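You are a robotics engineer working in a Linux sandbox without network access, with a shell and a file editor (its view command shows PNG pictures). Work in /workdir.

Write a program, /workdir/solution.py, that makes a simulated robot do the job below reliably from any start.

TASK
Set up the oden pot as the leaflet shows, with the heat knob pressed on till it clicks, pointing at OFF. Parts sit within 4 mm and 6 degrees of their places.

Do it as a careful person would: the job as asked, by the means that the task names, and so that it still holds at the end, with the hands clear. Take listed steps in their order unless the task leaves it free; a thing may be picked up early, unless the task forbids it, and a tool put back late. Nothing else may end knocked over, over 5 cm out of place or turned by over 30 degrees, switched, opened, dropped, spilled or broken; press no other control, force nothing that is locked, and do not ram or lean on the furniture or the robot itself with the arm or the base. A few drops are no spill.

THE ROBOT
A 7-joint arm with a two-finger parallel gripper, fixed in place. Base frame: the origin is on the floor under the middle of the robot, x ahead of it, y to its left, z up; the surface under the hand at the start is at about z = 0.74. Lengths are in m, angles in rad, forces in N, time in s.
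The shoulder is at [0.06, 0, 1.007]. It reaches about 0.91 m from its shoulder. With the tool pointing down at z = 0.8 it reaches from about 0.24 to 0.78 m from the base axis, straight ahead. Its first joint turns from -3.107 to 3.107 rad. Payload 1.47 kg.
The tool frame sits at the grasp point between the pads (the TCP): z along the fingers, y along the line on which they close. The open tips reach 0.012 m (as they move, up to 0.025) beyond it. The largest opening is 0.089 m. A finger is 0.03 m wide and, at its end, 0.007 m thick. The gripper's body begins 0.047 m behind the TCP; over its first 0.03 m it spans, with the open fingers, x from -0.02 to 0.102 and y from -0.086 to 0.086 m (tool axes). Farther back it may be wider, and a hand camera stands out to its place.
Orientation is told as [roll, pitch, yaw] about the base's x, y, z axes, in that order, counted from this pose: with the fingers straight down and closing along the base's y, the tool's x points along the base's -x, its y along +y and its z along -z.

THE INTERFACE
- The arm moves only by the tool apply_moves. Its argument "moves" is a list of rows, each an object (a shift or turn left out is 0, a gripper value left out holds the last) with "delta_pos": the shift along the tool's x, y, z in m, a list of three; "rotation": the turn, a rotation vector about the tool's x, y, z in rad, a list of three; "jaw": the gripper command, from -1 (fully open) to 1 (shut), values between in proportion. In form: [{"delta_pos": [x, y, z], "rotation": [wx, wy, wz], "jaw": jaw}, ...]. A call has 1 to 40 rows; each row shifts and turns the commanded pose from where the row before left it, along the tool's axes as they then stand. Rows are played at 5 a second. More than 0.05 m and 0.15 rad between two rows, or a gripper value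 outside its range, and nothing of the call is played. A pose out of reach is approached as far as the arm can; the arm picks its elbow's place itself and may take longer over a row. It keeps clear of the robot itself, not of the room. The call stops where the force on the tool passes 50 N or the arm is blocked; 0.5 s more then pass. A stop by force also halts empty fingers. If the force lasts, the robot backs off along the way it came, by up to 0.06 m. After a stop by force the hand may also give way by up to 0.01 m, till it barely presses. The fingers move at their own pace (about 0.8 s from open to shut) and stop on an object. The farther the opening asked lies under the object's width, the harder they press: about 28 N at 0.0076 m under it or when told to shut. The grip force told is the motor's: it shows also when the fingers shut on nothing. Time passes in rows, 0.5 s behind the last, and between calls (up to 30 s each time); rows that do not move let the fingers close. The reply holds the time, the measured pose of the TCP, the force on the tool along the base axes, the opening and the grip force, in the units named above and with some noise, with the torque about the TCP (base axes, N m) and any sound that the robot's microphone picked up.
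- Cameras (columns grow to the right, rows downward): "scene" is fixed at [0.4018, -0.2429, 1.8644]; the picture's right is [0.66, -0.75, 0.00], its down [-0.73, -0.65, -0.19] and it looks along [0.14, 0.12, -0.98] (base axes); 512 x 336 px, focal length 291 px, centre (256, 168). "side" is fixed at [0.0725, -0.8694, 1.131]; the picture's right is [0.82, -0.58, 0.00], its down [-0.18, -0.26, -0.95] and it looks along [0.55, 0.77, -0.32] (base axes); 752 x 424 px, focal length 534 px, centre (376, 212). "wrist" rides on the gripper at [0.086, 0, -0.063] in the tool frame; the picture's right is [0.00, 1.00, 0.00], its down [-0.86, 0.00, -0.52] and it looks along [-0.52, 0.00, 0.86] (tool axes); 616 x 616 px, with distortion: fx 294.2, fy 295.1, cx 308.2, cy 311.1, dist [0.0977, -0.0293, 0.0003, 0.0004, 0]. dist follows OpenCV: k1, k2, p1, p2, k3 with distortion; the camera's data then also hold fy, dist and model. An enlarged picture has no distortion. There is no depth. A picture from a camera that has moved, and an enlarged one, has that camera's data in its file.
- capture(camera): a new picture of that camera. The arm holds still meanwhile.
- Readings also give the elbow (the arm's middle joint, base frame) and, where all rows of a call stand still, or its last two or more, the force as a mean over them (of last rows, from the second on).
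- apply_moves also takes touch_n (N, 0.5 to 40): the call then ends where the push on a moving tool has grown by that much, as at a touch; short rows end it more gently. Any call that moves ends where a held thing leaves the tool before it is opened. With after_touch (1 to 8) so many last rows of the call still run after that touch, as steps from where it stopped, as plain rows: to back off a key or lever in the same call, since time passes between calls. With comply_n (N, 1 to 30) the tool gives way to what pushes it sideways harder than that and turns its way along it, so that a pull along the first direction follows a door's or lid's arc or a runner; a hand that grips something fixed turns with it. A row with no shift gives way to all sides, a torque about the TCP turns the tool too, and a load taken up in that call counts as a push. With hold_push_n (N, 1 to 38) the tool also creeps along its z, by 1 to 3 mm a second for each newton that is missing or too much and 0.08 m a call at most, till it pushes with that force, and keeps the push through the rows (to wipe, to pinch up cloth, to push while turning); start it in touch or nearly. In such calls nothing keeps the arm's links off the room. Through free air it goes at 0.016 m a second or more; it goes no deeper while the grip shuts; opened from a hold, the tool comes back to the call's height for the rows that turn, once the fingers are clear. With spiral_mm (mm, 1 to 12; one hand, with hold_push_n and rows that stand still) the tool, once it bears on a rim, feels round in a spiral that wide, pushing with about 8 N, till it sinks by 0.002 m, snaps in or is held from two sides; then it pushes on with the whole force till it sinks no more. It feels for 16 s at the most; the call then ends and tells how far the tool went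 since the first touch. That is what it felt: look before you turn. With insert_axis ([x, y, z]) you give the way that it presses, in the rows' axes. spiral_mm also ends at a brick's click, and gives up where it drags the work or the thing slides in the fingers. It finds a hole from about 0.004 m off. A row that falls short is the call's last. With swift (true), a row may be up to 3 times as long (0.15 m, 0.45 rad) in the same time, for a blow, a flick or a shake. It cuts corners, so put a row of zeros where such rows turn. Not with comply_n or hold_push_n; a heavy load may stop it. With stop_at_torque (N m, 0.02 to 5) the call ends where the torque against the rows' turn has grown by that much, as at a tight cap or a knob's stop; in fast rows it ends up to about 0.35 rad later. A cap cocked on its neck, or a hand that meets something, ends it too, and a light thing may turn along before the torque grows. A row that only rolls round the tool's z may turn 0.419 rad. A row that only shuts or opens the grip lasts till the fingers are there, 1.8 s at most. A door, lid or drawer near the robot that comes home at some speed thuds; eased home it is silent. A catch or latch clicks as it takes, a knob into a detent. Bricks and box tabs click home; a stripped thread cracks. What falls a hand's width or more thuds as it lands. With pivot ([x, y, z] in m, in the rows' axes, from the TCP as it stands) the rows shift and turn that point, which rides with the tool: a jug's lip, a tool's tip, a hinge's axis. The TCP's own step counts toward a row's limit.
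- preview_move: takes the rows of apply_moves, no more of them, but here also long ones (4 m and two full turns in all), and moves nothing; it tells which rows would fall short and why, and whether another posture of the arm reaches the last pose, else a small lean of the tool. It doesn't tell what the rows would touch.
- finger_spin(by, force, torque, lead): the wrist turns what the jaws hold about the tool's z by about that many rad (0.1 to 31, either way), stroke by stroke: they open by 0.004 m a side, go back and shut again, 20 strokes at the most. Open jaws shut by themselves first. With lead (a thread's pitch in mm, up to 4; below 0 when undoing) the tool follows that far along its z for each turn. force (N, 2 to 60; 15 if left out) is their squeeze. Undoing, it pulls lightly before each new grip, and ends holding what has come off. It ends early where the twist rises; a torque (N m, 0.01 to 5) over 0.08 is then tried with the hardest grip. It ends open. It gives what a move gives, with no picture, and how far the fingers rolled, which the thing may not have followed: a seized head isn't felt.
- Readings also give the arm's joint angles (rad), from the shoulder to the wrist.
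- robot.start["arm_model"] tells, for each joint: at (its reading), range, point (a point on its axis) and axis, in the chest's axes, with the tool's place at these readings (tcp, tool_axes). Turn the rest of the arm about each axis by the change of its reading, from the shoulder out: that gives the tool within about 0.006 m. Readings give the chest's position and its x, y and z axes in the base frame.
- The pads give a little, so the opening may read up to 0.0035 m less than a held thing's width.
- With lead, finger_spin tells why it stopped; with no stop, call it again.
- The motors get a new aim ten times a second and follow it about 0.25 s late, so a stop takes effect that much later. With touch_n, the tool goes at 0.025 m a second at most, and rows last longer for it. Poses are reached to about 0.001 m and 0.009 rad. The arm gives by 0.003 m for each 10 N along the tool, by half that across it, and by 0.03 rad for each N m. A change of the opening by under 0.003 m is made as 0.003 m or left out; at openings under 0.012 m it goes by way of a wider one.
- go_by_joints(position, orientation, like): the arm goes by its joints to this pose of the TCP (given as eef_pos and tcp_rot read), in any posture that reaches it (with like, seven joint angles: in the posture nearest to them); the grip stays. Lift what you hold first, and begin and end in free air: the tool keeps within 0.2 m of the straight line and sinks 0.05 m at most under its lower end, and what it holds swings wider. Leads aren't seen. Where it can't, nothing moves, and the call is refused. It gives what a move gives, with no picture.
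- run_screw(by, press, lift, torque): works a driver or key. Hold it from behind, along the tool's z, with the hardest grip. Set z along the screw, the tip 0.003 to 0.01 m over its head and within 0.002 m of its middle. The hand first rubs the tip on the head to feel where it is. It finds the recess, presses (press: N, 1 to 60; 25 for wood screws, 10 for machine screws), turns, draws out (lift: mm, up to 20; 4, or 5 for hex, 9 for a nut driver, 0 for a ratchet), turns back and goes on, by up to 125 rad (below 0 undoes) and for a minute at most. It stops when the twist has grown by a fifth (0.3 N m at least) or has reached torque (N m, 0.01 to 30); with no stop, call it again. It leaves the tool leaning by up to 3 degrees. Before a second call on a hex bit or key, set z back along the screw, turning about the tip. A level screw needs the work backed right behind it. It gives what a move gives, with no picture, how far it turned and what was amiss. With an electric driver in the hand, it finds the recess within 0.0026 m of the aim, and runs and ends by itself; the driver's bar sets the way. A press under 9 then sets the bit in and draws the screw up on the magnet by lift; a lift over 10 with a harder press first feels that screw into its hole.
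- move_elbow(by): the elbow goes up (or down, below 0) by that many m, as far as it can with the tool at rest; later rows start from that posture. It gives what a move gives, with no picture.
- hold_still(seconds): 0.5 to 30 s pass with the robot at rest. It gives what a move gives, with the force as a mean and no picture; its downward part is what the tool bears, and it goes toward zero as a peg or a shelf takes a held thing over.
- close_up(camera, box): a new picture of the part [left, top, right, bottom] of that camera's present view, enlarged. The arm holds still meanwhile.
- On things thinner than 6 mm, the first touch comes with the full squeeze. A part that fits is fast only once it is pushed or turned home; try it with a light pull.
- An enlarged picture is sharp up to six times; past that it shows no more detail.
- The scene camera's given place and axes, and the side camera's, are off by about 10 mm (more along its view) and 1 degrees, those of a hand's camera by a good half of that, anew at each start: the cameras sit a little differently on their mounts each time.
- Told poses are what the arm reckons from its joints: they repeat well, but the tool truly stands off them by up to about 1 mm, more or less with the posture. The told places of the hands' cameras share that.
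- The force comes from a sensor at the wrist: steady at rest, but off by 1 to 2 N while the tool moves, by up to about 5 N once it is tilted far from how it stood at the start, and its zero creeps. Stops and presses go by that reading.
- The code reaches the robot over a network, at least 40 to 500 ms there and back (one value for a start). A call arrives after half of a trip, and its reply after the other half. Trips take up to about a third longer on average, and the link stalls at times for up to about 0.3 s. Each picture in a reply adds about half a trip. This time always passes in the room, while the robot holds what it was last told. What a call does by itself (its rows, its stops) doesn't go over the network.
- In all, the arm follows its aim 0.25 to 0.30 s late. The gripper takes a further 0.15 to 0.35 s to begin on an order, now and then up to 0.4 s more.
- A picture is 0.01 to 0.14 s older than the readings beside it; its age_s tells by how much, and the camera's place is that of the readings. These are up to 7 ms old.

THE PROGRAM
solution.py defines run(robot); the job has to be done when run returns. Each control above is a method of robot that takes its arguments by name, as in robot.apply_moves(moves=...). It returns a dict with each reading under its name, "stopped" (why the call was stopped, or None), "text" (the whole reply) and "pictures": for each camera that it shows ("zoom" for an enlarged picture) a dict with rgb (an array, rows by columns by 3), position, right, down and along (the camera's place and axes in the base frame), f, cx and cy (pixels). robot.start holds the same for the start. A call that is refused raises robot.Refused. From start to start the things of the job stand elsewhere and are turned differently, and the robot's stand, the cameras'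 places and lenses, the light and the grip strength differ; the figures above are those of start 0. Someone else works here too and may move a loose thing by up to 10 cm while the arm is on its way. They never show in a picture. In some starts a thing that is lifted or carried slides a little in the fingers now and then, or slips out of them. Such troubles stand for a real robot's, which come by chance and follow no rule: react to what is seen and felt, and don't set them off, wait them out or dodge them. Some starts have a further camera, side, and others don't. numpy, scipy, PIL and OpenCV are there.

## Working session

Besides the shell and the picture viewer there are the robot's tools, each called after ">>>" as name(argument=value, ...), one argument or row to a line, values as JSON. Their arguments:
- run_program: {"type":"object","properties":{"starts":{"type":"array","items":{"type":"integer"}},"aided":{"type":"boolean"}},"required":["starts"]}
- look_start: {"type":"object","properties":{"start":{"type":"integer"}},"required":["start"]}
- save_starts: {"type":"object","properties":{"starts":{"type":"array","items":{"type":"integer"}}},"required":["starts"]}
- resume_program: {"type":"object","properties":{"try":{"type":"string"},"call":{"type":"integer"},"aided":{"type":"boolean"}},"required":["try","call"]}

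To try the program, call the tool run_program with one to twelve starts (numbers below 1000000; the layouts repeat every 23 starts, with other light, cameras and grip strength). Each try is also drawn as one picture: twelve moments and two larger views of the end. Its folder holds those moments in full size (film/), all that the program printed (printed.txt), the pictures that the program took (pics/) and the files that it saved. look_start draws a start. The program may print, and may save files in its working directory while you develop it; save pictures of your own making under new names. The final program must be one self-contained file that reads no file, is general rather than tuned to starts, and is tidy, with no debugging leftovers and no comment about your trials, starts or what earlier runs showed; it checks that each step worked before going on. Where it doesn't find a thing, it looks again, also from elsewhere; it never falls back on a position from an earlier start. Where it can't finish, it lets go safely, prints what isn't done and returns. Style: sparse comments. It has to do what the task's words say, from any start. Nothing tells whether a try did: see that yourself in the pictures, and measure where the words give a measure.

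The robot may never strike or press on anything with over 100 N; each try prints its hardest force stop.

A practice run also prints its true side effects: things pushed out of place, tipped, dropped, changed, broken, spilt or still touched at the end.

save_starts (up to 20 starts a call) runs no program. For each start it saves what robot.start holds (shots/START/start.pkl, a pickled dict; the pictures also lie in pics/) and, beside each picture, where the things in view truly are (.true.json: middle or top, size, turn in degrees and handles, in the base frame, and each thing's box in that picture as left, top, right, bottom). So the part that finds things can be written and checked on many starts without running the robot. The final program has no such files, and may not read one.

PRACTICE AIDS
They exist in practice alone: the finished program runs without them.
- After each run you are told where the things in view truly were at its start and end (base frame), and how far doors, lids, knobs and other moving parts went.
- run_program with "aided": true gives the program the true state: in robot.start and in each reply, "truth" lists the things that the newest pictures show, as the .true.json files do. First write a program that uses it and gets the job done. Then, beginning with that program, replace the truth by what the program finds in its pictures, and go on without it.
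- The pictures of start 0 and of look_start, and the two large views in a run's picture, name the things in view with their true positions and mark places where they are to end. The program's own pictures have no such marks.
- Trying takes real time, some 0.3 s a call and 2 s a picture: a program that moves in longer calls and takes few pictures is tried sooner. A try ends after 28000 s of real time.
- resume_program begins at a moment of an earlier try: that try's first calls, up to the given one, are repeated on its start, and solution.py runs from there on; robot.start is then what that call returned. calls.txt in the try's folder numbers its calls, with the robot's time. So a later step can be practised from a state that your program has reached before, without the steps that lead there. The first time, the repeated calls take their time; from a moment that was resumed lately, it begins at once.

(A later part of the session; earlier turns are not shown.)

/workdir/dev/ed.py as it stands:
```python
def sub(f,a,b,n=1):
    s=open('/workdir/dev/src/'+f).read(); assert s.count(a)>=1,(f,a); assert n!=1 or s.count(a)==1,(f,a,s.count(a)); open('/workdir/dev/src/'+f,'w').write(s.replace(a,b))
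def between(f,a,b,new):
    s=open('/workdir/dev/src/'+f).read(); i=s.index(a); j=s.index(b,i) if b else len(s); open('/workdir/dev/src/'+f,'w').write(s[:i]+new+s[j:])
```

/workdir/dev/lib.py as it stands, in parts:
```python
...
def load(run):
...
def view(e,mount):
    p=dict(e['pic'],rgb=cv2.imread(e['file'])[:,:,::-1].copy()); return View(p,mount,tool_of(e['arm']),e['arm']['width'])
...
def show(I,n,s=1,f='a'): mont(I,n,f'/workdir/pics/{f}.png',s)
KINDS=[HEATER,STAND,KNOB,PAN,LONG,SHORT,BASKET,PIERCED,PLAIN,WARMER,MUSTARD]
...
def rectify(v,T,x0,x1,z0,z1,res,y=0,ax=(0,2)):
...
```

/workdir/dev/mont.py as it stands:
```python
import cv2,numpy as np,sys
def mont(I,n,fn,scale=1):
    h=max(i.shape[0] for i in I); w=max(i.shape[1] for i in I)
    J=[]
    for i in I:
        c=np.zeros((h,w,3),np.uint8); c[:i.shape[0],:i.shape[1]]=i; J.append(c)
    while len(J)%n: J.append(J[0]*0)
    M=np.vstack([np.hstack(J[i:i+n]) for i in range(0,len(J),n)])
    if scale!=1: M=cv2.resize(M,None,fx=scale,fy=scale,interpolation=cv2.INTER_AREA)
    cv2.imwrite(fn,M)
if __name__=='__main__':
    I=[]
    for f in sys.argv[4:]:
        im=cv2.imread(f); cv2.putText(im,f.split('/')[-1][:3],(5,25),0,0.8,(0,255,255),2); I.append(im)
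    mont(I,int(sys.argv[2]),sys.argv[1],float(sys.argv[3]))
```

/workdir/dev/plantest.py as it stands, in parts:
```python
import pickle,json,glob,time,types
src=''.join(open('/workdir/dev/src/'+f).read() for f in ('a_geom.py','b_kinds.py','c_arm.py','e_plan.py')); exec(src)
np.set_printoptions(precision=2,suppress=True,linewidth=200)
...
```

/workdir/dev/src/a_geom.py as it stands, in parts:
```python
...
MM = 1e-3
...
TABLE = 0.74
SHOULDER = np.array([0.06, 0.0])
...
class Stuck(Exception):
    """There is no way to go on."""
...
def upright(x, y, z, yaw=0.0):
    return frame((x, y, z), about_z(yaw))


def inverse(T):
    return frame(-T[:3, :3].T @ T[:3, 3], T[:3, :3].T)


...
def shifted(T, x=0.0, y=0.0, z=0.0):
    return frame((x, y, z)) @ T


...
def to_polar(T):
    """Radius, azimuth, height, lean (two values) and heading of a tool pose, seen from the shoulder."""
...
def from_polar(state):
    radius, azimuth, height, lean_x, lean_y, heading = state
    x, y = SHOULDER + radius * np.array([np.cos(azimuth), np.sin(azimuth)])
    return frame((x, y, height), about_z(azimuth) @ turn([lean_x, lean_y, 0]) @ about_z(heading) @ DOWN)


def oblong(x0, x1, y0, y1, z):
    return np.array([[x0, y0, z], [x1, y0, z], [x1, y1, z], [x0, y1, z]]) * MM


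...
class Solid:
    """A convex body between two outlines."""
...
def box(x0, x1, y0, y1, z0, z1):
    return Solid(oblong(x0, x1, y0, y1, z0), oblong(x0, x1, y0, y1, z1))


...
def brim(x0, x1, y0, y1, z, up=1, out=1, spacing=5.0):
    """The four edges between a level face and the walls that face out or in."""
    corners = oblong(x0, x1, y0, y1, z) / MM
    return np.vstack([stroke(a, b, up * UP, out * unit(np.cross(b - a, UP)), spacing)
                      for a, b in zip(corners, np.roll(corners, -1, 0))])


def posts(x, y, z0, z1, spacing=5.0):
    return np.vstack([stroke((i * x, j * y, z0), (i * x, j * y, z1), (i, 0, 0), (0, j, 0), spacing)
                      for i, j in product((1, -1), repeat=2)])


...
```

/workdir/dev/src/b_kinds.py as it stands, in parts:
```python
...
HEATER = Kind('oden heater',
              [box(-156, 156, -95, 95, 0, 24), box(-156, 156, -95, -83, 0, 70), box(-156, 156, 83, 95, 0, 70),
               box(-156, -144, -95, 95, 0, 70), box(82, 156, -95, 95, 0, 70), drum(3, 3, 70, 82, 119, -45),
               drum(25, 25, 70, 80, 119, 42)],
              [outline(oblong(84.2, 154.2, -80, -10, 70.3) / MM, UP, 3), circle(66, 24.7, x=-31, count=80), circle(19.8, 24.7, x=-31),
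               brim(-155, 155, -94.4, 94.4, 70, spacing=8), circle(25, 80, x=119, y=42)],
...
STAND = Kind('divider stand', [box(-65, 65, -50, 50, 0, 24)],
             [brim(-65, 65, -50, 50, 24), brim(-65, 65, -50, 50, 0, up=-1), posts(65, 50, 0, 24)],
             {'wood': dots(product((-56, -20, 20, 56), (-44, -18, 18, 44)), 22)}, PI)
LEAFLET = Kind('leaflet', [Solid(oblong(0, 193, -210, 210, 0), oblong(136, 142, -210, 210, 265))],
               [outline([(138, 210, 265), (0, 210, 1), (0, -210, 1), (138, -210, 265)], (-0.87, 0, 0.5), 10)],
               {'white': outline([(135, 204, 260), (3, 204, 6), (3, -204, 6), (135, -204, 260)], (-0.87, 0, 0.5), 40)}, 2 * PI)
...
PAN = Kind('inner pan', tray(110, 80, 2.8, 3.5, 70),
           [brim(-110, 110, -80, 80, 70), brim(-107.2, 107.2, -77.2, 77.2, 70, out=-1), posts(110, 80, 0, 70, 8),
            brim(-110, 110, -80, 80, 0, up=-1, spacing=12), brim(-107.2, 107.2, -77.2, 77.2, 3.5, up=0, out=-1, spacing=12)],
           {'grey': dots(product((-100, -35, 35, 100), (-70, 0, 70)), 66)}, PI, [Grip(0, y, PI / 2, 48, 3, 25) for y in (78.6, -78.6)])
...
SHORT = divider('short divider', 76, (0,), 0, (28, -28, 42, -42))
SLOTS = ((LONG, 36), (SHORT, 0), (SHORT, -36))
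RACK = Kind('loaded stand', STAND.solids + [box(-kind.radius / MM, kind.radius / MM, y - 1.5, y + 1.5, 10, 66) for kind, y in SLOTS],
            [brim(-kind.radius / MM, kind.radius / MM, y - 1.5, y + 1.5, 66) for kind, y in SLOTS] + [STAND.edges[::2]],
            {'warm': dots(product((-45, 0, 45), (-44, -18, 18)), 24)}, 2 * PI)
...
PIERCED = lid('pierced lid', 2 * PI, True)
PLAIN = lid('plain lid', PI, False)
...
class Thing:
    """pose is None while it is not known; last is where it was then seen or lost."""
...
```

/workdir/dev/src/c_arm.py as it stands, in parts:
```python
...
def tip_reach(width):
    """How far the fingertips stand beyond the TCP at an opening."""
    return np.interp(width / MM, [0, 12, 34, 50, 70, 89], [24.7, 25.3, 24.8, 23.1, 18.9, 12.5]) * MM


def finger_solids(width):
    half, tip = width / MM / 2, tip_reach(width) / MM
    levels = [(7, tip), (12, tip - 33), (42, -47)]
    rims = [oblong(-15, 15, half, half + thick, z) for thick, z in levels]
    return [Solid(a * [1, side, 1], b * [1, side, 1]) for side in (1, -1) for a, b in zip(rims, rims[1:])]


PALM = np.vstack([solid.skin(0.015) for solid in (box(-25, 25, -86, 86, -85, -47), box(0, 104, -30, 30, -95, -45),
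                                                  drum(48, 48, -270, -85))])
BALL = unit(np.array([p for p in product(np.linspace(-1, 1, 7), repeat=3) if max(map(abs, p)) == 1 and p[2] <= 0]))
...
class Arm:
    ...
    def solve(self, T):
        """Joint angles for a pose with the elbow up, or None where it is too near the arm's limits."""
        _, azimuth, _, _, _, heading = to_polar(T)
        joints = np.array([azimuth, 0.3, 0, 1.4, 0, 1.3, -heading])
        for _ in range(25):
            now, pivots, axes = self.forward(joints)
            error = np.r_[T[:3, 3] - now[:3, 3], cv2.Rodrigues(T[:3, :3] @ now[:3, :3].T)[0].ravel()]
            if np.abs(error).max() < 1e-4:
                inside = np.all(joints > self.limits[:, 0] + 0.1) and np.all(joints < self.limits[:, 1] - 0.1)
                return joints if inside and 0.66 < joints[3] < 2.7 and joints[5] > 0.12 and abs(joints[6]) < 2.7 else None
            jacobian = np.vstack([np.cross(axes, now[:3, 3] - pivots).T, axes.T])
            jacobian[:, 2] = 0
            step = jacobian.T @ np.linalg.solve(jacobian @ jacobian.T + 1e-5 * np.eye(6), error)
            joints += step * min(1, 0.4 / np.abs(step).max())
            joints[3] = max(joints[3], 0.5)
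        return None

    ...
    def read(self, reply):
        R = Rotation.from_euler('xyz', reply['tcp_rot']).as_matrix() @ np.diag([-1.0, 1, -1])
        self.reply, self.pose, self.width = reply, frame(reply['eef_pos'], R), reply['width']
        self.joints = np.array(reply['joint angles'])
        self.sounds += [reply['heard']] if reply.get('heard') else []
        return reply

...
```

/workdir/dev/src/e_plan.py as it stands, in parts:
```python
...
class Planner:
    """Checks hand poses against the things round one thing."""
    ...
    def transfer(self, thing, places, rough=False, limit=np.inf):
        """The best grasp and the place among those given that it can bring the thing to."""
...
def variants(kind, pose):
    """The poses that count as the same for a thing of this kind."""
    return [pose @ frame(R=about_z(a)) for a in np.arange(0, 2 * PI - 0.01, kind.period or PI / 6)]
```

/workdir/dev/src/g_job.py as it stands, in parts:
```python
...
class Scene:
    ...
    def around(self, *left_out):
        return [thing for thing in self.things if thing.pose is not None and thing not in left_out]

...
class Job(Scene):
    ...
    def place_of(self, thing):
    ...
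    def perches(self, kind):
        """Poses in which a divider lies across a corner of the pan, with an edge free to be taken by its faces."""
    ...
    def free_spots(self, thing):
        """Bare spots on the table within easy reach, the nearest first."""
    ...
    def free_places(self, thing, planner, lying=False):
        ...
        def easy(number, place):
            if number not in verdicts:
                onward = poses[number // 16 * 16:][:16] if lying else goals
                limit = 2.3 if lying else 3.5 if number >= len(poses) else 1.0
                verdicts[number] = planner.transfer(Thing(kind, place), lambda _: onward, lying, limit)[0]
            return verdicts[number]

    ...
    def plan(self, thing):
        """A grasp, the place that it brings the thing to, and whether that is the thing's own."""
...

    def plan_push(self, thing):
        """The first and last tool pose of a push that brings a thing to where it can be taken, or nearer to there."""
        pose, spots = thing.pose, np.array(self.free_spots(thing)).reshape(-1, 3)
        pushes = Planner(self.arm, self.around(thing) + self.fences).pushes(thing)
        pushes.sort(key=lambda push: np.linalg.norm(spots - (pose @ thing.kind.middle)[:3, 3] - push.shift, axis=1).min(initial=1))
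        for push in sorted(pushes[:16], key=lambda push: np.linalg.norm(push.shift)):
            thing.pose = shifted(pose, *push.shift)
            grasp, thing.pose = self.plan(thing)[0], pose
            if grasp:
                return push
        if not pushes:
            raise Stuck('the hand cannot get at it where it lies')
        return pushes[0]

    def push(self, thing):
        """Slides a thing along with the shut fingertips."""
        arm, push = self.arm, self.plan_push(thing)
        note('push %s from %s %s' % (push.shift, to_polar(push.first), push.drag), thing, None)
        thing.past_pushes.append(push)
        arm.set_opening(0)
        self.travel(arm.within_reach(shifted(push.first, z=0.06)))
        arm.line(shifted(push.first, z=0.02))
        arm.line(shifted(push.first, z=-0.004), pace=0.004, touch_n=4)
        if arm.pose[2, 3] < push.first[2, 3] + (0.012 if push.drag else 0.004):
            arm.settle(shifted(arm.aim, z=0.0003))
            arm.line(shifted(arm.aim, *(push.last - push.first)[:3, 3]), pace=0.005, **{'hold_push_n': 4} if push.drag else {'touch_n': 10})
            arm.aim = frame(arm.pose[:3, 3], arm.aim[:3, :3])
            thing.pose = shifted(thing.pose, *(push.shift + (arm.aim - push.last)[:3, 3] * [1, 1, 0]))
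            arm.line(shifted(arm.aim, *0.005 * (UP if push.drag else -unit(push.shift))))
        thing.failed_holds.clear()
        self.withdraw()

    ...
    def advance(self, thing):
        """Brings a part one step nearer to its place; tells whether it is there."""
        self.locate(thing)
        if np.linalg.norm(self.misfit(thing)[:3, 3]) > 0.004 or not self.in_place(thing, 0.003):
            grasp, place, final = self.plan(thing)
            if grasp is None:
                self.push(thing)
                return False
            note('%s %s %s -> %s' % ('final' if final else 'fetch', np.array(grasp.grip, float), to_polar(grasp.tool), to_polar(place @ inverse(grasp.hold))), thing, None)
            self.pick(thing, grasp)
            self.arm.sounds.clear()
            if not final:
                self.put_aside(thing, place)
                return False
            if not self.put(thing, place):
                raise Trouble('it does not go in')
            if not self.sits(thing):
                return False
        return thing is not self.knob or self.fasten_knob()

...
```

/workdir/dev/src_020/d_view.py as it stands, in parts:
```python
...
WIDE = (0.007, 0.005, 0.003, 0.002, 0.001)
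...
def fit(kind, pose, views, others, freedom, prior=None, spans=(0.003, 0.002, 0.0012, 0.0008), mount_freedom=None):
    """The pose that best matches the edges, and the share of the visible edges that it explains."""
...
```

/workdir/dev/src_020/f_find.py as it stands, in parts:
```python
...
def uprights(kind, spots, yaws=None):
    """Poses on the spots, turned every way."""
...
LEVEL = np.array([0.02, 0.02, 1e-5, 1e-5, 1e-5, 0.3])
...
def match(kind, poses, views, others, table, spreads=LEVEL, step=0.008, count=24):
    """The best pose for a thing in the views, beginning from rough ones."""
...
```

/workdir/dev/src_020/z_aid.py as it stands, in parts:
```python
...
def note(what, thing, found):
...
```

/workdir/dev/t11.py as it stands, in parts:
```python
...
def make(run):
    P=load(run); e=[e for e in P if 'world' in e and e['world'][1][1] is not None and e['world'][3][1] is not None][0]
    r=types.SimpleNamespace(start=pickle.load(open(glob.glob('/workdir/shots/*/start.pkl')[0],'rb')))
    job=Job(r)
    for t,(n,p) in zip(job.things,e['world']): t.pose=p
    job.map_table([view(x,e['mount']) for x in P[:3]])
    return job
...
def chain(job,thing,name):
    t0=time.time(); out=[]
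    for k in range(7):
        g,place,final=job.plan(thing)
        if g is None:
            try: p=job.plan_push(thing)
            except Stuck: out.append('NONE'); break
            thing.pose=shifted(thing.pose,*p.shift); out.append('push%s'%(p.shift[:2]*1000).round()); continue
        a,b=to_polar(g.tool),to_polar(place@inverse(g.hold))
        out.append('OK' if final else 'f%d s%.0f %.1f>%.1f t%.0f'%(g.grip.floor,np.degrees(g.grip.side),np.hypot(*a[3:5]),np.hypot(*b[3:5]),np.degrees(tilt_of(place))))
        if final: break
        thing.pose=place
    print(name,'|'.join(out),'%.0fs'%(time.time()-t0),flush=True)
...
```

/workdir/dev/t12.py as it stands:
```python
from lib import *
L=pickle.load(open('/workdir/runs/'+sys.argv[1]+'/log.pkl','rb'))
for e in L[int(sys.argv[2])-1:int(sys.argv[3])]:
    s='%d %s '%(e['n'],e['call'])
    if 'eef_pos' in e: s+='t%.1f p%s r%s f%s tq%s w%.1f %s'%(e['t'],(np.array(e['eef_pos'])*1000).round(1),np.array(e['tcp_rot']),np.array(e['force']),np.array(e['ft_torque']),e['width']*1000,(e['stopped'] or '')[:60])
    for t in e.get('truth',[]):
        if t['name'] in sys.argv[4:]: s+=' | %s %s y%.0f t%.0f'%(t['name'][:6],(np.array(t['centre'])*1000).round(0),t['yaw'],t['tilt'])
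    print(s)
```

View /workdir/pics/a.png

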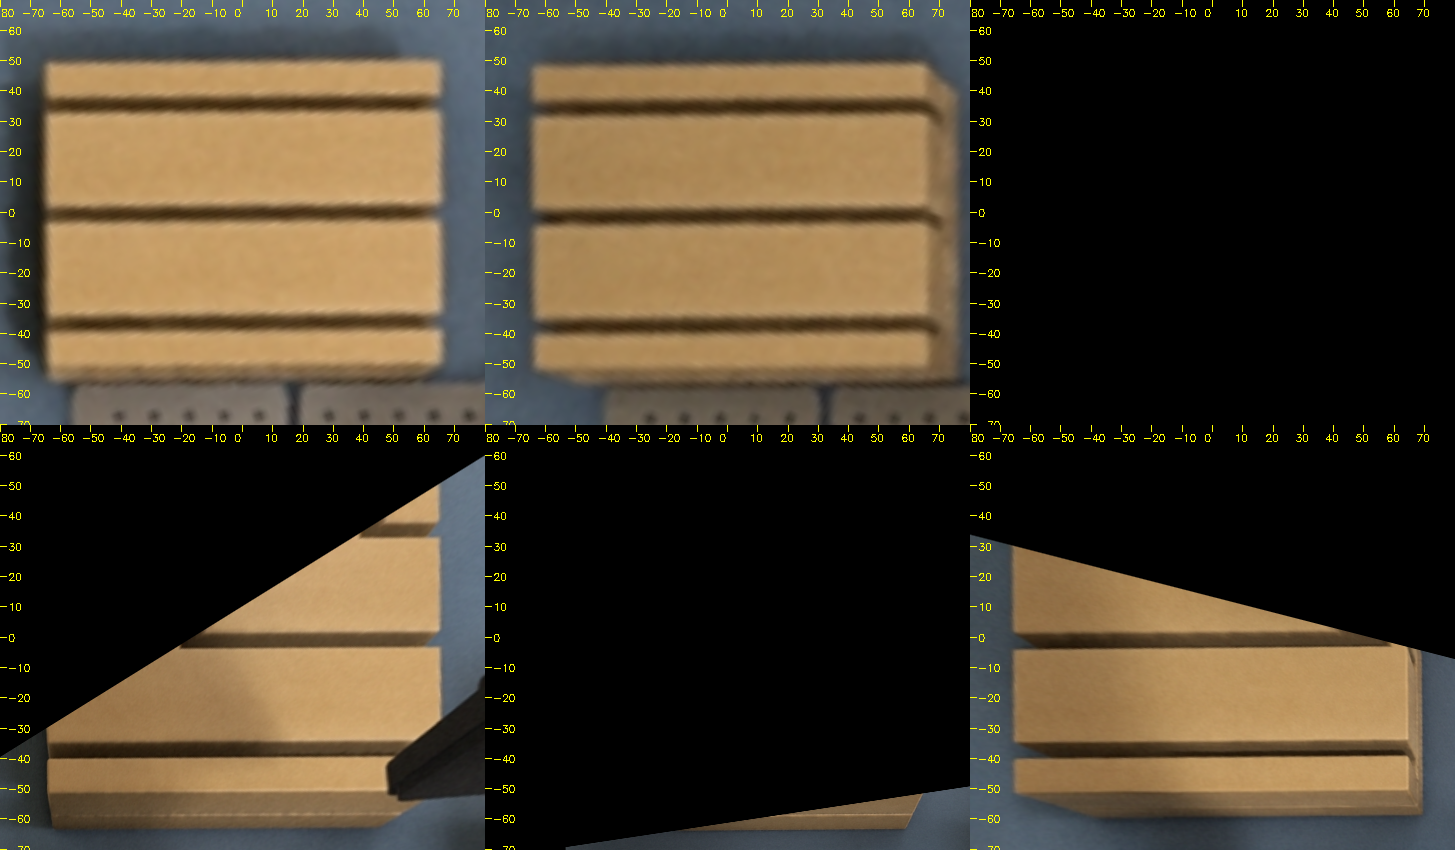

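```bash
cd /workdir/dev;  python - <<'EOF'
from lib import *
P=load('021_start17')
m=[x for x in P if 'mount' in x][-1]['mount']
I=[]
for i in (17,):
  e=P[i]; v=view(e,m); v.rgb=(255*(v.rgb/255.)**.45).astype(np.uint8); print(v.width)
  for x in (15,8):
    I.append(rectify(v,v.tool,-80,-20,-40,30,.1,y=x,ax=(1,2)))
os.remove('/workdir/pics/a.png'); show(I,2,1)
EOF
ls /workdir/runs/021_start17/film | head -20
```

```text
0.0677
00_0s.png
01_50s.png
02_123s.png
03_209s.png
04_295s.png
05_432s.png
06_610s.png
07_842s.png
08_1104s.png
09_1367s.png
10_1607s.png
11_1875s.png
```

View /workdir/pics/a.png

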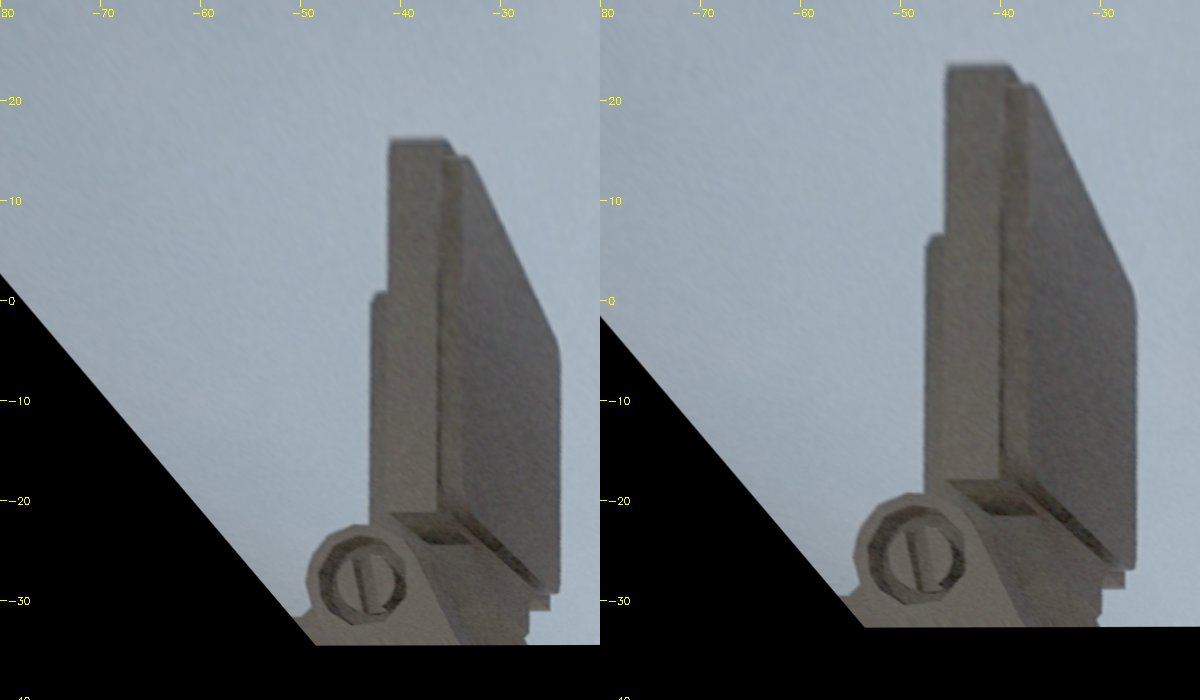

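```bash
cd /workdir/dev; cat > /tmp/e.py <<'EOF'
import sys; sys.path.insert(0,'/workdir/dev')
from ed import *
between('c_arm.py',"def finger_solids(width):","PALM =",'''def finger_solids(width):
    """Each finger is a pad, a rib on its back and a knuckle."""
    half, tip = width / MM / 2, tip_reach(width) / MM
    parts = [box(-15, 15, half, half + 7.3, tip - 38, tip), box(-7, 7, half, half + 15, tip - 38, tip - 8),
             Solid(oblong(-15, 15, half, half + 15, tip - 38), oblong(-15, 15, half, half + 42, -47))]
    return parts + [Solid(part.first * [1, -1, 1], part.second * [1, -1, 1]) for part in parts]


''')
sub('b_kinds.py',"[brim(-65, 65, -50, 50, 24), brim(-65, 65, -50, 50, 0, up=-1), posts(65, 50, 0, 24)],",
 "[brim(-65, 65, -50, 50, 0, up=-1), posts(65, 50, 0, 24)]\n             + [brim(-65, 65, *ends, 24, spacing=8) for ends in ((-50, -38.3), (-33.7, -2.3), (2.3, 33.7), (38.3, 50))],")
EOF
python /tmp/e.py; cat > t14.py <<'EOF'
from lib import *
import lib
lib.note=note=lambda *a:None
KN={k.name:k for k in KINDS+[LEAFLET]}
runs=sorted(os.path.basename(r) for r in glob.glob('/workdir/runs/01[5789]*')+glob.glob('/workdir/runs/020*'))
for run in runs[int(sys.argv[2])::2]:
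    P=load(run); E=[e for e in P if 'world' in e and e['world'][2][1] is not None]
    if not E: continue
    e=E[0]; m=e['mount']; tr=[t for x in P for t in x.get('truth',[]) if t['name']=='divider stand'][0]; T=upright(*tr['centre'][:2],TABLE,np.radians(tr['yaw']))
    err=lambda p:((inverse(T)@p)[:2,3]/MM).round(1)
    out='%s was %s'%(run,err(e['world'][2][1]))
    views=[view(x,m) for x in P[:3]]; shade=e['shade']
    job=types.SimpleNamespace()
    others=[Thing(KN[n],p) for n,p in e['world'] if p is not None and KN[n] in (HEATER,LEAFLET,PAN,PIERCED,PLAIN)]
    spots=np.array([[T[0,3]+x,T[1,3]+y,TABLE] for x in np.arange(-.06,.06,.012)+.003 for y in np.arange(-.06,.06,.012)+.005])
    f=match(RACK,uprights(RACK,spots),views,others,shade)
    p,q=fit(STAND,f.pose,views,others,(f.pose,LEVEL/4),spans=WIDE)
    out+=' rack %s q%.2f fit %s q%.2f'%(err(f.pose),f.quality,err(p),q)
    # first close look at the long divider
    C=[x for x in E if x['call']=='capture' and np.linalg.norm(np.array(x['pic']['position'])[:2]-T[:2,3])<.15 and x['pic']['position'][2]<1.08 and 'hold' not in x]
    if C:
        x=C[0]; oth=[Thing(KN[n],pp) for n,pp in x['world'] if pp is not None and n!='divider stand']
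        for p0 in (p,e['world'][2][1]):
            p2,q=fit(STAND,p0,[view(x,m)],oth,(p0,LEVEL/4),spans=WIDE); out+=' close %s q%.2f'%(err(p2),q)
    print(out,flush=True)
EOF
sh par.sh t14.py all
```

```text
015_start10 was [1.2 5.5] rack [1.6 5.5] q0.79 fit [1.4 1.5] q0.52 close [0.5 1.8] q0.74 close [0.5 1.8] q0.74
015_start3 was [0.3 4. ] rack [0.4 4. ] q0.86 fit [ 0.5 -0.7] q0.68 close [ 0.8 -0.7] q0.81 close [1.5 0.7] q0.55
015_start6 was [0.1 4.7] rack [0.1 4.8] q0.81 fit [0.  6.5] q0.39
017_start11 was [1.7 5.6] rack [1.6 5.6] q0.75 fit [1.6 1.5] q0.61 close [1.6 0.9] q0.67 close [1.7 5.5] q0.38
017_start13 was [0.5 4.5] rack [0.5 4.5] q0.82 fit [0.2 0.4] q0.60 close [ 0.7 -0.1] q0.73 close [ 0.7 -0. ] q0.73
018_start12 was [0.8 2.7] rack [0.8 2.7] q0.79 fit [ 0.6 -1.7] q0.69 close [-0.1 -1.1] q0.52 close [1.2 1.3] q0.43
019_start14 was [-0.7  5. ] rack [-0.8  5. ] q0.87 fit [-0.6  1.1] q0.81 close [-1.2  1.1] q0.82 close [-1.2  7.7] q0.47
020_start16 was [-2.4  3.9] rack [-2.3  3.1] q0.81 fit [-2.6 -1. ] q0.63 close [-2.1 -0.9] q0.81 close [-2.1 -0.9] q0.81
020_start18 was [-0.1 -1. ] rack [0.1 3.9] q0.80 fit [-0.3 -0.9] q0.63 close [ 0.4 -0.2] q0.80 close [ 0.4 -0.2] q0.80
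015_start2 was [0. 4.] rack [0.3 4.3] q0.69 fit [0.2 1.3] q0.47 close [ 0.1 -0.1] q0.69 close [-0.   4.8] q0.51
015_start5 was [0.8 0.5] rack [0.8 1.9] q0.58 fit [0.8 2.4] q0.30 close [0.1 2.5] q0.38 close [ 0.2 -2. ] q0.64
015_start9 was [0.2 3.7] rack [0.3 3.7] q0.79 fit [0.2 0.1] q0.59 close [ 0.1 -0.8] q0.84 close [-0.2 -0.4] q0.72
017_start12 was [0.9 2.7] rack [0.8 2.7] q0.79 fit [ 0.7 -1.6] q0.68 close [ 0.  -0.7] q0.48 close [1.3 1.7] q0.42
017_start6 was [0.2 4.4] rack [0.2 4.5] q0.81 fit [0.1 6.1] q0.40 close [-0.2  3.1] q0.63 close [-0.3  0.4] q0.78
018_start3 was [0.3 3.7] rack [0.3 3.7] q0.85 fit [0.4 0.1] q0.67 close [ 0.6 -0.4] q0.86 close [ 0.6 -0.4] q0.86
019_start15 was [-0.6  4.3] rack [-0.6  4.4] q0.78 fit [-0.9  0.2] q0.60 close [-1.3  0.1] q0.76 close [-1.  6.] q0.43
020_start17 was [0.1 6.3] rack [0.3 3.3] q0.86 fit [ 0.2 -0.6] q0.58 close [-0.1 -1.2] q0.78 close [-0.1  1.4] q0.63
020_start19 was [-0.2  2. ] rack [-0.   6.2] q0.74 fit [-0.1  1.8] q0.69 close [0.  0.8] q0.76 close [0.  0.8] q0.76
```

```bash
cd /workdir/dev; cat > /tmp/e.py <<'EOF'
import sys; sys.path.insert(0,'/workdir/dev')
from ed import *
sub('b_kinds.py',"[brim(-kind.radius / MM, kind.radius / MM, y - 1.5, y + 1.5, 66) for kind, y in SLOTS] + [STAND.edges[::2]],",
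 "[brim(-kind.radius / MM, kind.radius / MM, y + 2.5, y + 5.5, 66) for kind, y in SLOTS] + [STAND.edges[::3]],")
between('g_job.py',"    def plan_push(self, thing):","        note('push",'''    def plan_push(self, thing):
        """A push that brings a thing to where it can be taken, or nearer to there; None if there is no room for one."""
        pose, spots = thing.pose, np.array(self.free_spots(thing)).reshape(-1, 3)
        pushes = Planner(self.arm, self.around(thing) + self.fences).pushes(thing)
        pushes.sort(key=lambda push: np.linalg.norm(spots - (pose @ thing.kind.middle)[:3, 3] - push.shift, axis=1).min(initial=1)
                    + 0.4 * np.linalg.norm(push.shift))
        for push in pushes[:12]:
            thing.pose = shifted(pose, *push.shift)
            grasp, thing.pose = self.plan(thing)[0], pose
            if grasp:
                return push
        return pushes[0] if pushes else None

    def push(self, thing, push):
        """Slides a thing along with the shut fingertips."""
        arm = self.arm
''')
sub('g_job.py',"""            if grasp is None:
                self.push(thing)
                return False
""","""            push = self.plan_push(thing) if grasp is None or len(thing.failed_holds) > 2 else None
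            if push:
                self.push(thing, push)
                return False
            if grasp is None:
                raise Stuck(f'the hand cannot get at the {thing.kind.name}')
""")
EOF
python /tmp/e.py; sed -i 's/try: p=job.plan_push(thing)/p=job.plan_push(thing)/; s/except Stuck: out.append/if p is None: out.append/' t11.py; sed -i "s/out.append('push%s'%(p.shift\[:2\]\*1000).round())/out.append('%s%s'%('drag' if p.drag else 'push',(p.shift[:2]*1000).round()))/" t11.py; timeout 560 sh par.sh t11.py all; cat o0.txt o1.txt | tail -0
```

```text
(no output)
```

```bash
cd /workdir/dev; cat par.sh; cat o0.txt o1.txt; pgrep -af t11
```

```text
export OMP_NUM_THREADS=1; python $1 $2 0 > o0.txt 2>&1 & python $1 $2 1 > o1.txt 2>&1; wait; cat o0.txt o1.txt
015_start2
knob side f4 s0 0.1>0.1 t90|f4 s0 0.4>1.2 t0|OK 5s
knob side2 f4 s0 0.1>0.1 t90|f4 s0 0.5>1.1 t0|OK 12s
knob inverted f3 s180 0.4>1.2 t90|f4 s0 0.4>1.2 t0|OK 12s
long flat drag[ 8. 19.]|drag[-18.  -8.]|drag[18.  8.]|drag[-18.  -8.]|drag[18.  8.]|drag[-18.  -8.]|drag[18.  8.] 261s
long lean47 f30 s0 0.8>0.2 t0|OK 3s
long outward drag[-36. 104.]|drag[-23.  66.]|drag[ 9. 18.]|drag[ 9. 18.]|drag[ -9. -18.]|drag[ 9. 18.]|drag[ -9. -18.] 120s
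015_start5
knob side f4 s0 0.1>0.0 t90|f4 s0 0.4>1.2 t0|OK 4s
knob side2 f4 s0 0.5>1.1 t0|OK 2s
knob inverted f3 s180 0.4>1.2 t90|f4 s0 0.6>1.0 t0|OK 10s
long flat f27 s-90 0.0>0.0 t90|OK 2s
long lean47 f30 s0 0.8>0.2 t0|OK 1s
long outward drag[-56.  95.]|drag[-56.  95.]|drag[-35. -20.]|drag[-19.   5.]|drag[-17. -10.]|drag[17. 10.]|drag[-17. -10.] 124s
long flat outward push[-56.  95.]|drag[-35.  60.]|push[-68.  18.]|f27 s90 0.0>0.0 t90|OK 84s
short lean24 f49 s0 0.4>0.0 t0|OK 1s
short lean47 push[-56.  95.]|f30 s0 0.8>0.2 t0|OK 9s
short flat on stand f27 s90 0.0>0.0 t90|OK 1s
short flat f27 s90 0.0>0.0 t90|OK 1s
tofu basket side r0.91 push[ -9. -18.]|push[ 9. 18.]|push[ -9. -18.]|push[ 9. 18.]|push[ -9. -18.]|push[ 9. 18.]|push[ -9. -18.] 180s
tofu basket side r0.91 push[ -7. -19.]|push[ -7. -19.]|push[18.  8.]|push[18.  8.]|NONE 137s
```

```bash
cd /workdir/dev; cat > t15.py <<'EOF'
exec(open('t11.py').read().split("for run in [")[0])
import collections
for run in ['015_start2','015_start5','015_start9','015_start10','020_start16','020_start17','020_start18','020_start19','019_start14','019_start15','018_start3','018_start12'][half::2]:
    job=make(run); P=job.parts
    for t in P[:2]: t.pose=job.place_of(t); t.placed=True
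    out=run+' pan r%.2f'%np.hypot(*(P[1].pose[:2,3]-SHOULDER))
    for thing in (P[2],P[4]):
        kind=thing.kind
        if kind is SHORT:
            for t in P[2:4]: t.pose=job.place_of(t); t.placed=True
        pl=Planner(job.arm,job.around(thing)+job.fences); goals=variants(kind,job.place_of(thing)); res=[]
        for place in job.perches(kind):
            g,p=pl.transfer(Thing(kind,place),lambda _:goals,False,3.5)
            if g: res.append((round(float(job.arm.solve(g.tool)[3]),2),round(float(job.arm.solve(g.tool)[5]),2)))
        out+=' | %s %d %s'%(kind.name[:5],len(res),sorted(set(res))[:3])
    print(out,flush=True)
EOF
timeout 550 sh par.sh t15.py all
```

```text
015_start2 pan r0.31 | long  2 [(2.65, 1.6)] | short 0 []
015_start9 pan r0.40 | long  10 [(1.16, 2.23), (1.9, 1.84), (2.16, 1.71)] | short 8 [(1.19, 2.19), (2.17, 1.71), (2.18, 1.7)]
020_start16 pan r0.41 | long  8 [(1.36, 2.15), (1.85, 1.87), (2.2, 1.77)] | short 8 [(1.35, 2.15), (1.84, 1.87), (2.11, 1.81)]
020_start18 pan r0.47 | long  12 [(1.11, 2.18), (2.22, 1.63), (2.55, 1.58)] | short 12 [(1.1, 2.18), (2.48, 1.56), (2.49, 1.56)]
019_start14 pan r0.44 | long  8 [(1.11, 2.15), (1.96, 1.77), (2.4, 1.59)] | short 10 [(1.05, 1.95), (1.21, 2.06), (2.24, 1.65)]
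018_start3 pan r0.44 | long  10 [(1.78, 1.8), (1.98, 1.7), (2.09, 1.79)] | short 10 [(1.68, 1.86), (1.99, 1.7), (2.08, 1.79)]
015_start5 pan r0.49 | long  10 [(2.12, 1.63), (2.5, 1.6), (2.55, 1.54)] | short 12 [(1.21, 2.07), (2.4, 1.55), (2.47, 1.54)]
015_start10 pan r0.45 | long  10 [(1.41, 2.04), (2.21, 1.64), (2.47, 1.57)] | short 10 [(1.05, 2.02), (1.12, 2.2), (2.22, 1.64)]
020_start17 pan r0.51 | long  8 [(1.79, 1.76), (2.1, 1.62), (2.13, 1.64)] | short 8 [(1.04, 2.03), (2.14, 1.63), (2.2, 1.58)]
020_start19 pan r0.40 | long  14 [(1.04, 2.09), (1.09, 2.07), (1.54, 2.03)] | short 14 [(1.06, 2.08), (1.1, 2.07), (1.2, 2.22)]
019_start15 pan r0.44 | long  10 [(1.18, 2.2), (1.59, 1.91), (1.7, 1.69)] | short 12 [(1.17, 2.16), (1.17, 2.2), (1.7, 1.86)]
018_start12 pan r0.39 | long  8 [(1.41, 2.15), (1.96, 1.83), (2.08, 1.84)] | short 8 [(1.77, 1.91), (1.95, 1.83), (2.07, 1.85)]
```

```bash
cd /workdir/dev; cat > /tmp/t.py <<'EOF'
import sys,os; os.chdir('/workdir/dev'); sys.path.insert(0,'.'); sys.argv=['','all','0']
exec(open('t11.py').read().split("for run in [")[0])
src=open('src/c_arm.py').read().replace("0.66 < joints[3] < 2.7","0.66 < joints[3] < 3.2"); exec(src)
job=make('015_start2'); job.arm=Arm(job.robot)
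for z in (.84,.88,.92,.96): print(job.arm.solve(from_polar([0.3,0.01,z,-0.69,-1.41,1.12])))
P=job.parts
for t in P[:2]: t.pose=job.place_of(t); t.placed=True
for thing in (P[2],P[4]):
        kind=thing.kind
        if kind is SHORT:
            for t in P[2:4]: t.pose=job.place_of(t); t.placed=True
        pl=Planner(job.arm,job.around(thing)+job.fences); goals=variants(kind,job.place_of(thing)); res=[]
        for place in job.perches(kind):
            g,p=pl.transfer(Thing(kind,place),lambda _:goals,False,4.5)
            if g: print(kind.name,round(g.cost,1),job.arm.solve(g.tool),to_polar(g.tool))
EOF
python /tmp/t.py; python t12.py 020_start16 306 313 | cut -c1-200;  python - <<'EOF'
import pickle
L=pickle.load(open('/workdir/runs/020_start16/log.pkl','rb'))
for e in L[305:313]:
    if 'joint angles' in e: print(e['n'],e['joint angles'],[ (k,v) for k,v in e.items() if k.startswith('out of')])
EOF
```

```text
[ 0.97  0.34  0.    3.02 -1.72  1.6   1.78]
None
None
None
long divider 2.6 [ 1.26  0.44  0.    2.65 -0.9   1.6   1.53] [ 0.23  0.22  0.84 -1.47 -0.55  0.36]
long divider 2.6 [ 1.26  0.44  0.    2.65 -0.9   1.6   1.53] [ 0.23  0.22  0.84 -1.47 -0.55  0.36]
long divider 2.4 [ 1.28  0.41  0.    2.75 -0.98  1.56  1.59] [ 0.23  0.15  0.84 -1.35 -0.8   0.54]
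long divider 2.4 [ 1.28  0.41  0.    2.75 -0.98  1.56  1.59] [ 0.23  0.15  0.84 -1.35 -0.8   0.54]
long divider 2.5 [-1.81  0.38  0.    2.84  1.25  1.54 -1.65] [ 0.26 -0.73  0.84  1.14 -1.08 -0.76]
long divider 2.5 [-1.81  0.38  0.    2.84  1.25  1.54 -1.65] [ 0.26 -0.73  0.84  1.14 -1.08 -0.76]
long divider 2.3 [-2.01  0.37  0.    2.98  0.86  1.43 -1.73] [ 0.18 -0.36  0.84  0.95 -1.25 -0.93]
long divider 2.3 [-2.01  0.37  0.    2.98  0.86  1.43 -1.73] [ 0.18 -0.36  0.84  0.95 -1.25 -0.93]
long divider 2.3 [-1.56  0.5   0.    2.51  1.01  1.64 -1.46] [ 0.28 -0.7   0.84  1.5  -0.45 -0.29]
long divider 2.3 [-1.56  0.5   0.    2.51  1.01  1.64 -1.46] [ 0.28 -0.7   0.84  1.5  -0.45 -0.29]
long divider 2.3 [-1.79  0.39  0.    2.8   0.77  1.53 -1.61] [ 0.17 -0.45  0.84  1.35 -0.8  -0.54]
long divider 2.3 [-1.79  0.39  0.    2.8   0.77  1.53 -1.61] [ 0.17 -0.45  0.84  1.35 -0.8  -0.54]
long divider 2.3 [-1.9   0.37  0.    2.9   1.26  1.53 -1.7 ] [ 0.25 -0.75  0.84  1.05 -1.17 -0.84]
long divider 2.3 [-1.9   0.37  0.    2.9   1.26  1.53 -1.7 ] [ 0.25 -0.75  0.84  1.05 -1.17 -0.84]
short divider 2.4 [ 1.27  0.41  0.    2.75 -0.99  1.56  1.58] [ 0.23  0.15  0.84 -1.36 -0.79  0.53]
short divider 2.4 [ 1.27  0.41  0.    2.75 -0.99  1.56  1.58] [ 0.23  0.15  0.84 -1.36 -0.79  0.53]
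short divider 2.3 [-1.73  0.42  0.    2.72  1.13  1.57 -1.56] [ 0.27 -0.72  0.84  1.33 -0.84 -0.57]
short divider 2.3 [-1.73  0.42  0.    2.72  1.13  1.57 -1.56] [ 0.27 -0.72  0.84  1.33 -0.84 -0.57]
short divider 2.3 [-2.    0.37  0.    2.98  0.87  1.44 -1.73] [ 0.18 -0.38  0.84  0.96 -1.24 -0.91]
short divider 2.3 [-2.    0.37  0.    2.98  0.87  1.44 -1.73] [ 0.18 -0.38  0.84  0.96 -1.24 -0.91]
short divider 2.4 [-1.61  0.46  0.    2.59  1.05  1.61 -1.49] [ 0.28 -0.69  0.84  1.45 -0.6  -0.39]
short divider 2.4 [-1.61  0.46  0.    2.59  1.05  1.61 -1.49] [ 0.28 -0.69  0.84  1.45 -0.6  -0.39]
short divider 2.3 [-1.78  0.39  0.    2.8   0.78  1.54 -1.61] [ 0.18 -0.46  0.84  1.36 -0.79 -0.53]
short divider 2.3 [-1.78  0.39  0.    2.8   0.78  1.54 -1.61] [ 0.18 -0.46  0.84  1.36 -0.79 -0.53]
short divider 2.3 [-1.91  0.37  0.    2.91  1.25  1.53 -1.7 ] [ 0.25 -0.74  0.84  1.04 -1.18 -0.85]
short divider 2.3 [-1.91  0.37  0.    2.91  1.25  1.53 -1.7 ] [ 0.25 -0.74  0.84  1.04 -1.18 -0.85]
306 close_up 
307 apply_moves t597.5 p[352.8 -22.1 966.3] r[-0.01 -0.   -1.78] f[ 0.4  0.2 -0.1] tq[-0.05  0.05 -0.02] w17.7 
308 apply_moves t600.2 p[335.7   1.5 923. ] r[ 0.76 -0.12 -1.94] f[ 0.1 -0.5  0.9] tq[ 0.13  0.11 -0.05] w17.7 
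309 apply_moves t604.4 p[ 560.1    1.3 1159.3] r[ 0.01  0.   -3.14] f[0.  0.3 0.2] tq[-0.06  0.   -0.02] w17.7 
310 apply_moves t605.3 p[ 560.1    1.7 1159.4] r[ 0.01  0.   -3.14] f[ 0.4  0.  -0.1] tq[-0.02  0.06 -0.02] w17.7 
311 go_by_joints t608.6 p[ 559.8    1.1 1159.8] r[-0.    0.   -3.14] f[0.  0.1 0.2] tq[-0.01  0.01 -0.02] w17.7 
312 apply_moves t613.4 p[382.5  22.9 954.1] r[ 1.19  0.3  -2.12] f[-0.4 -0.4  1.1] tq[ 0.15  0.16 -0.06] w17.7 
313 apply_moves t615.5 p[383.   23.2 954.3] r[ 0.78  0.23 -2.24] f[-0.6 -0.4  1.3] tq[ 0.14  0.1  -0.03] w17.7 
307 [0.412, -0.677, -0.412, 2.581, -0.272, 1.211, -1.173] []
308 [1.028, -1.478, -0.604, 3.161, -1.379, 1.468, -0.126] [('out of reach, approached as far as the arm can', 'row 9 (row 9: joint 4 at its end (1 is at the shoulder); short by 0.006 m and 0.087 rad)')]
309 [2.094, -0.536, -1.571, 1.285, -0.56, 1.819, 0.372] []
310 [2.094, -0.536, -1.569, 1.286, -0.56, 1.817, 0.372] []
311 [0.101, 0.14, -0.115, 1.316, 0.021, 1.688, -0.014] []
312 [0.33, -0.97, 0.164, 3.163, -1.566, 0.709, 0.862] [('out of reach, approached as far as the arm can', 'row 18 (row 18: joint 4 at its end (1 is at the shoulder); short by 0.016 m and 0.087 rad)')]
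313 [0.431, -0.956, -0.143, 3.026, -1.087, 0.721, 0.234] []
```

```bash
cd /workdir/dev; python - <<'EOF'
from ed import *
sub('g_job.py',"3.5 if number >= len(poses)","4.5 if number >= len(poses)")
EOF
sh build.sh x_resume.py; sed -n 296,307p /workdir/runs/020_start16/calls.txt | tr '\n' ';'
```

```text
296 581.4 s capture;297 581.7 s close_up;298 585.4 s apply_moves;299 586.3 s apply_moves;300 586.5 s capture;301 586.8 s close_up;302 590.5 s apply_moves;303 591.4 s apply_moves;304 592.4 s apply_moves;305 592.5 s capture;306 592.9 s close_up;307 597.5 s apply_moves;
```

>>> resume_program(
  try="020_start17",
  call=477,
  aided=true,
)

```text
start 17: the program ran to its end; ended at 1236 s after 100 calls; force stops 0; side effects: oden short0 was dropped, not set down; oden pan was dropped, not set down; oden long was dropped, not set down; picture: runs/022_start17/film.png
truly, at the start (base frame, m): oden heater middle [0.539, 0.024, 0.781], turned -170.0 degrees; inner pan middle [0.407, 0.355, 0.775], turned 79.0 degrees; long divider middle [0.725, 0.29, 0.778], turned -75.0 degrees; short divider middle [0.656, 0.271, 0.778], turned -75.0 degrees; short divider middle [0.691, 0.28, 0.778], turned -75.0 degrees; tofu basket middle [0.678, -0.506, 0.768], turned -157.0 degrees; pierced lid middle [0.341, -0.259, 0.758], turned 96.0 degrees; plain lid middle [0.656, -0.281, 0.758], turned 9.0 degrees; sake warmer middle [0.709, -0.141, 0.802], turned -81.0 degrees; mustard pot middle [0.509, -0.429, 0.767], turned 141.0 degrees; heat knob middle [0.327, -0.384, 0.75], turned 75.0 degrees; divider stand middle [0.689, 0.28, 0.752], turned -75.0 degrees
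truly, at the end (base frame, m): oden heater middle [0.539, 0.024, 0.781], turned -170.0 degrees; inner pan middle [0.57, 0.029, 0.799], turned 10.0 degrees; long divider middle [0.57, 0.03, 0.796], turned -170.0 degrees; short divider middle [0.534, 0.024, 0.796], turned 100.0 degrees; short divider middle [0.606, 0.035, 0.796], turned 100.0 degrees; tofu basket middle [0.678, -0.506, 0.768], turned -157.0 degrees; pierced lid middle [0.341, -0.259, 0.758], turned 96.0 degrees; plain lid middle [0.656, -0.281, 0.758], turned 9.0 degrees; sake warmer middle [0.709, -0.141, 0.802], turned -81.0 degrees; mustard pot middle [0.509, -0.429, 0.767], turned 141.0 degrees; heat knob middle [0.414, 0.047, 0.821], turned -170.0 degrees
real 158 cpu 17 calls 100 MB 312
```

>>> resume_program(
  try="020_start19",
  call=310,
  aided=true,
)

```text
start 19: the program ran to its end; ended at 649 s after 51 calls; force stops 0; side effects: none; picture: runs/023_start19/film.png
truly, at the start (base frame, m): oden heater middle [0.422, 0.094, 0.781], turned -140.0 degrees; inner pan middle [0.416, 0.428, 0.775], turned -126.0 degrees; long divider middle [0.743, 0.23, 0.778], turned -111.0 degrees; short divider middle [0.675, 0.256, 0.778], turned -111.0 degrees; short divider middle [0.709, 0.243, 0.778], turned -111.0 degrees; tofu basket middle [0.678, -0.044, 0.768], turned 157.0 degrees; pierced lid middle [0.438, -0.264, 0.758], turned -42.0 degrees; plain lid middle [0.636, -0.213, 0.758], turned 10.0 degrees; sake warmer middle [0.683, 0.067, 0.802], turned -161.0 degrees; mustard pot middle [0.757, -0.37, 0.767], turned -97.0 degrees; heat knob middle [0.624, -0.369, 0.75], turned 20.0 degrees
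truly, at the end (base frame, m): oden heater middle [0.422, 0.094, 0.781], turned -140.0 degrees; inner pan middle [0.448, 0.114, 0.799], turned -140.0 degrees; long divider middle [0.448, 0.114, 0.796], turned -140.0 degrees; short divider middle [0.627, 0.132, 0.753], turned -79.0 degrees; short divider middle [0.42, 0.09, 0.796], turned 131.0 degrees; tofu basket middle [0.678, -0.044, 0.768], turned 157.0 degrees; pierced lid middle [0.438, -0.264, 0.758], turned -42.0 degrees; plain lid middle [0.636, -0.213, 0.758], turned 10.0 degrees; sake warmer middle [0.69, 0.068, 0.802], turned -162.0 degrees; mustard pot middle [0.757, -0.37, 0.767], turned -97.0 degrees; heat knob middle [0.302, 0.052, 0.821], turned -143.0 degrees; divider stand middle [0.709, 0.243, 0.752], turned -110.0 degrees; leaflet middle [0.92, 0.078, 0.873], turned -88.0 degrees
real 92 cpu 36 calls 51 MB 277; not done (the hand cannot get at the short divider)
```

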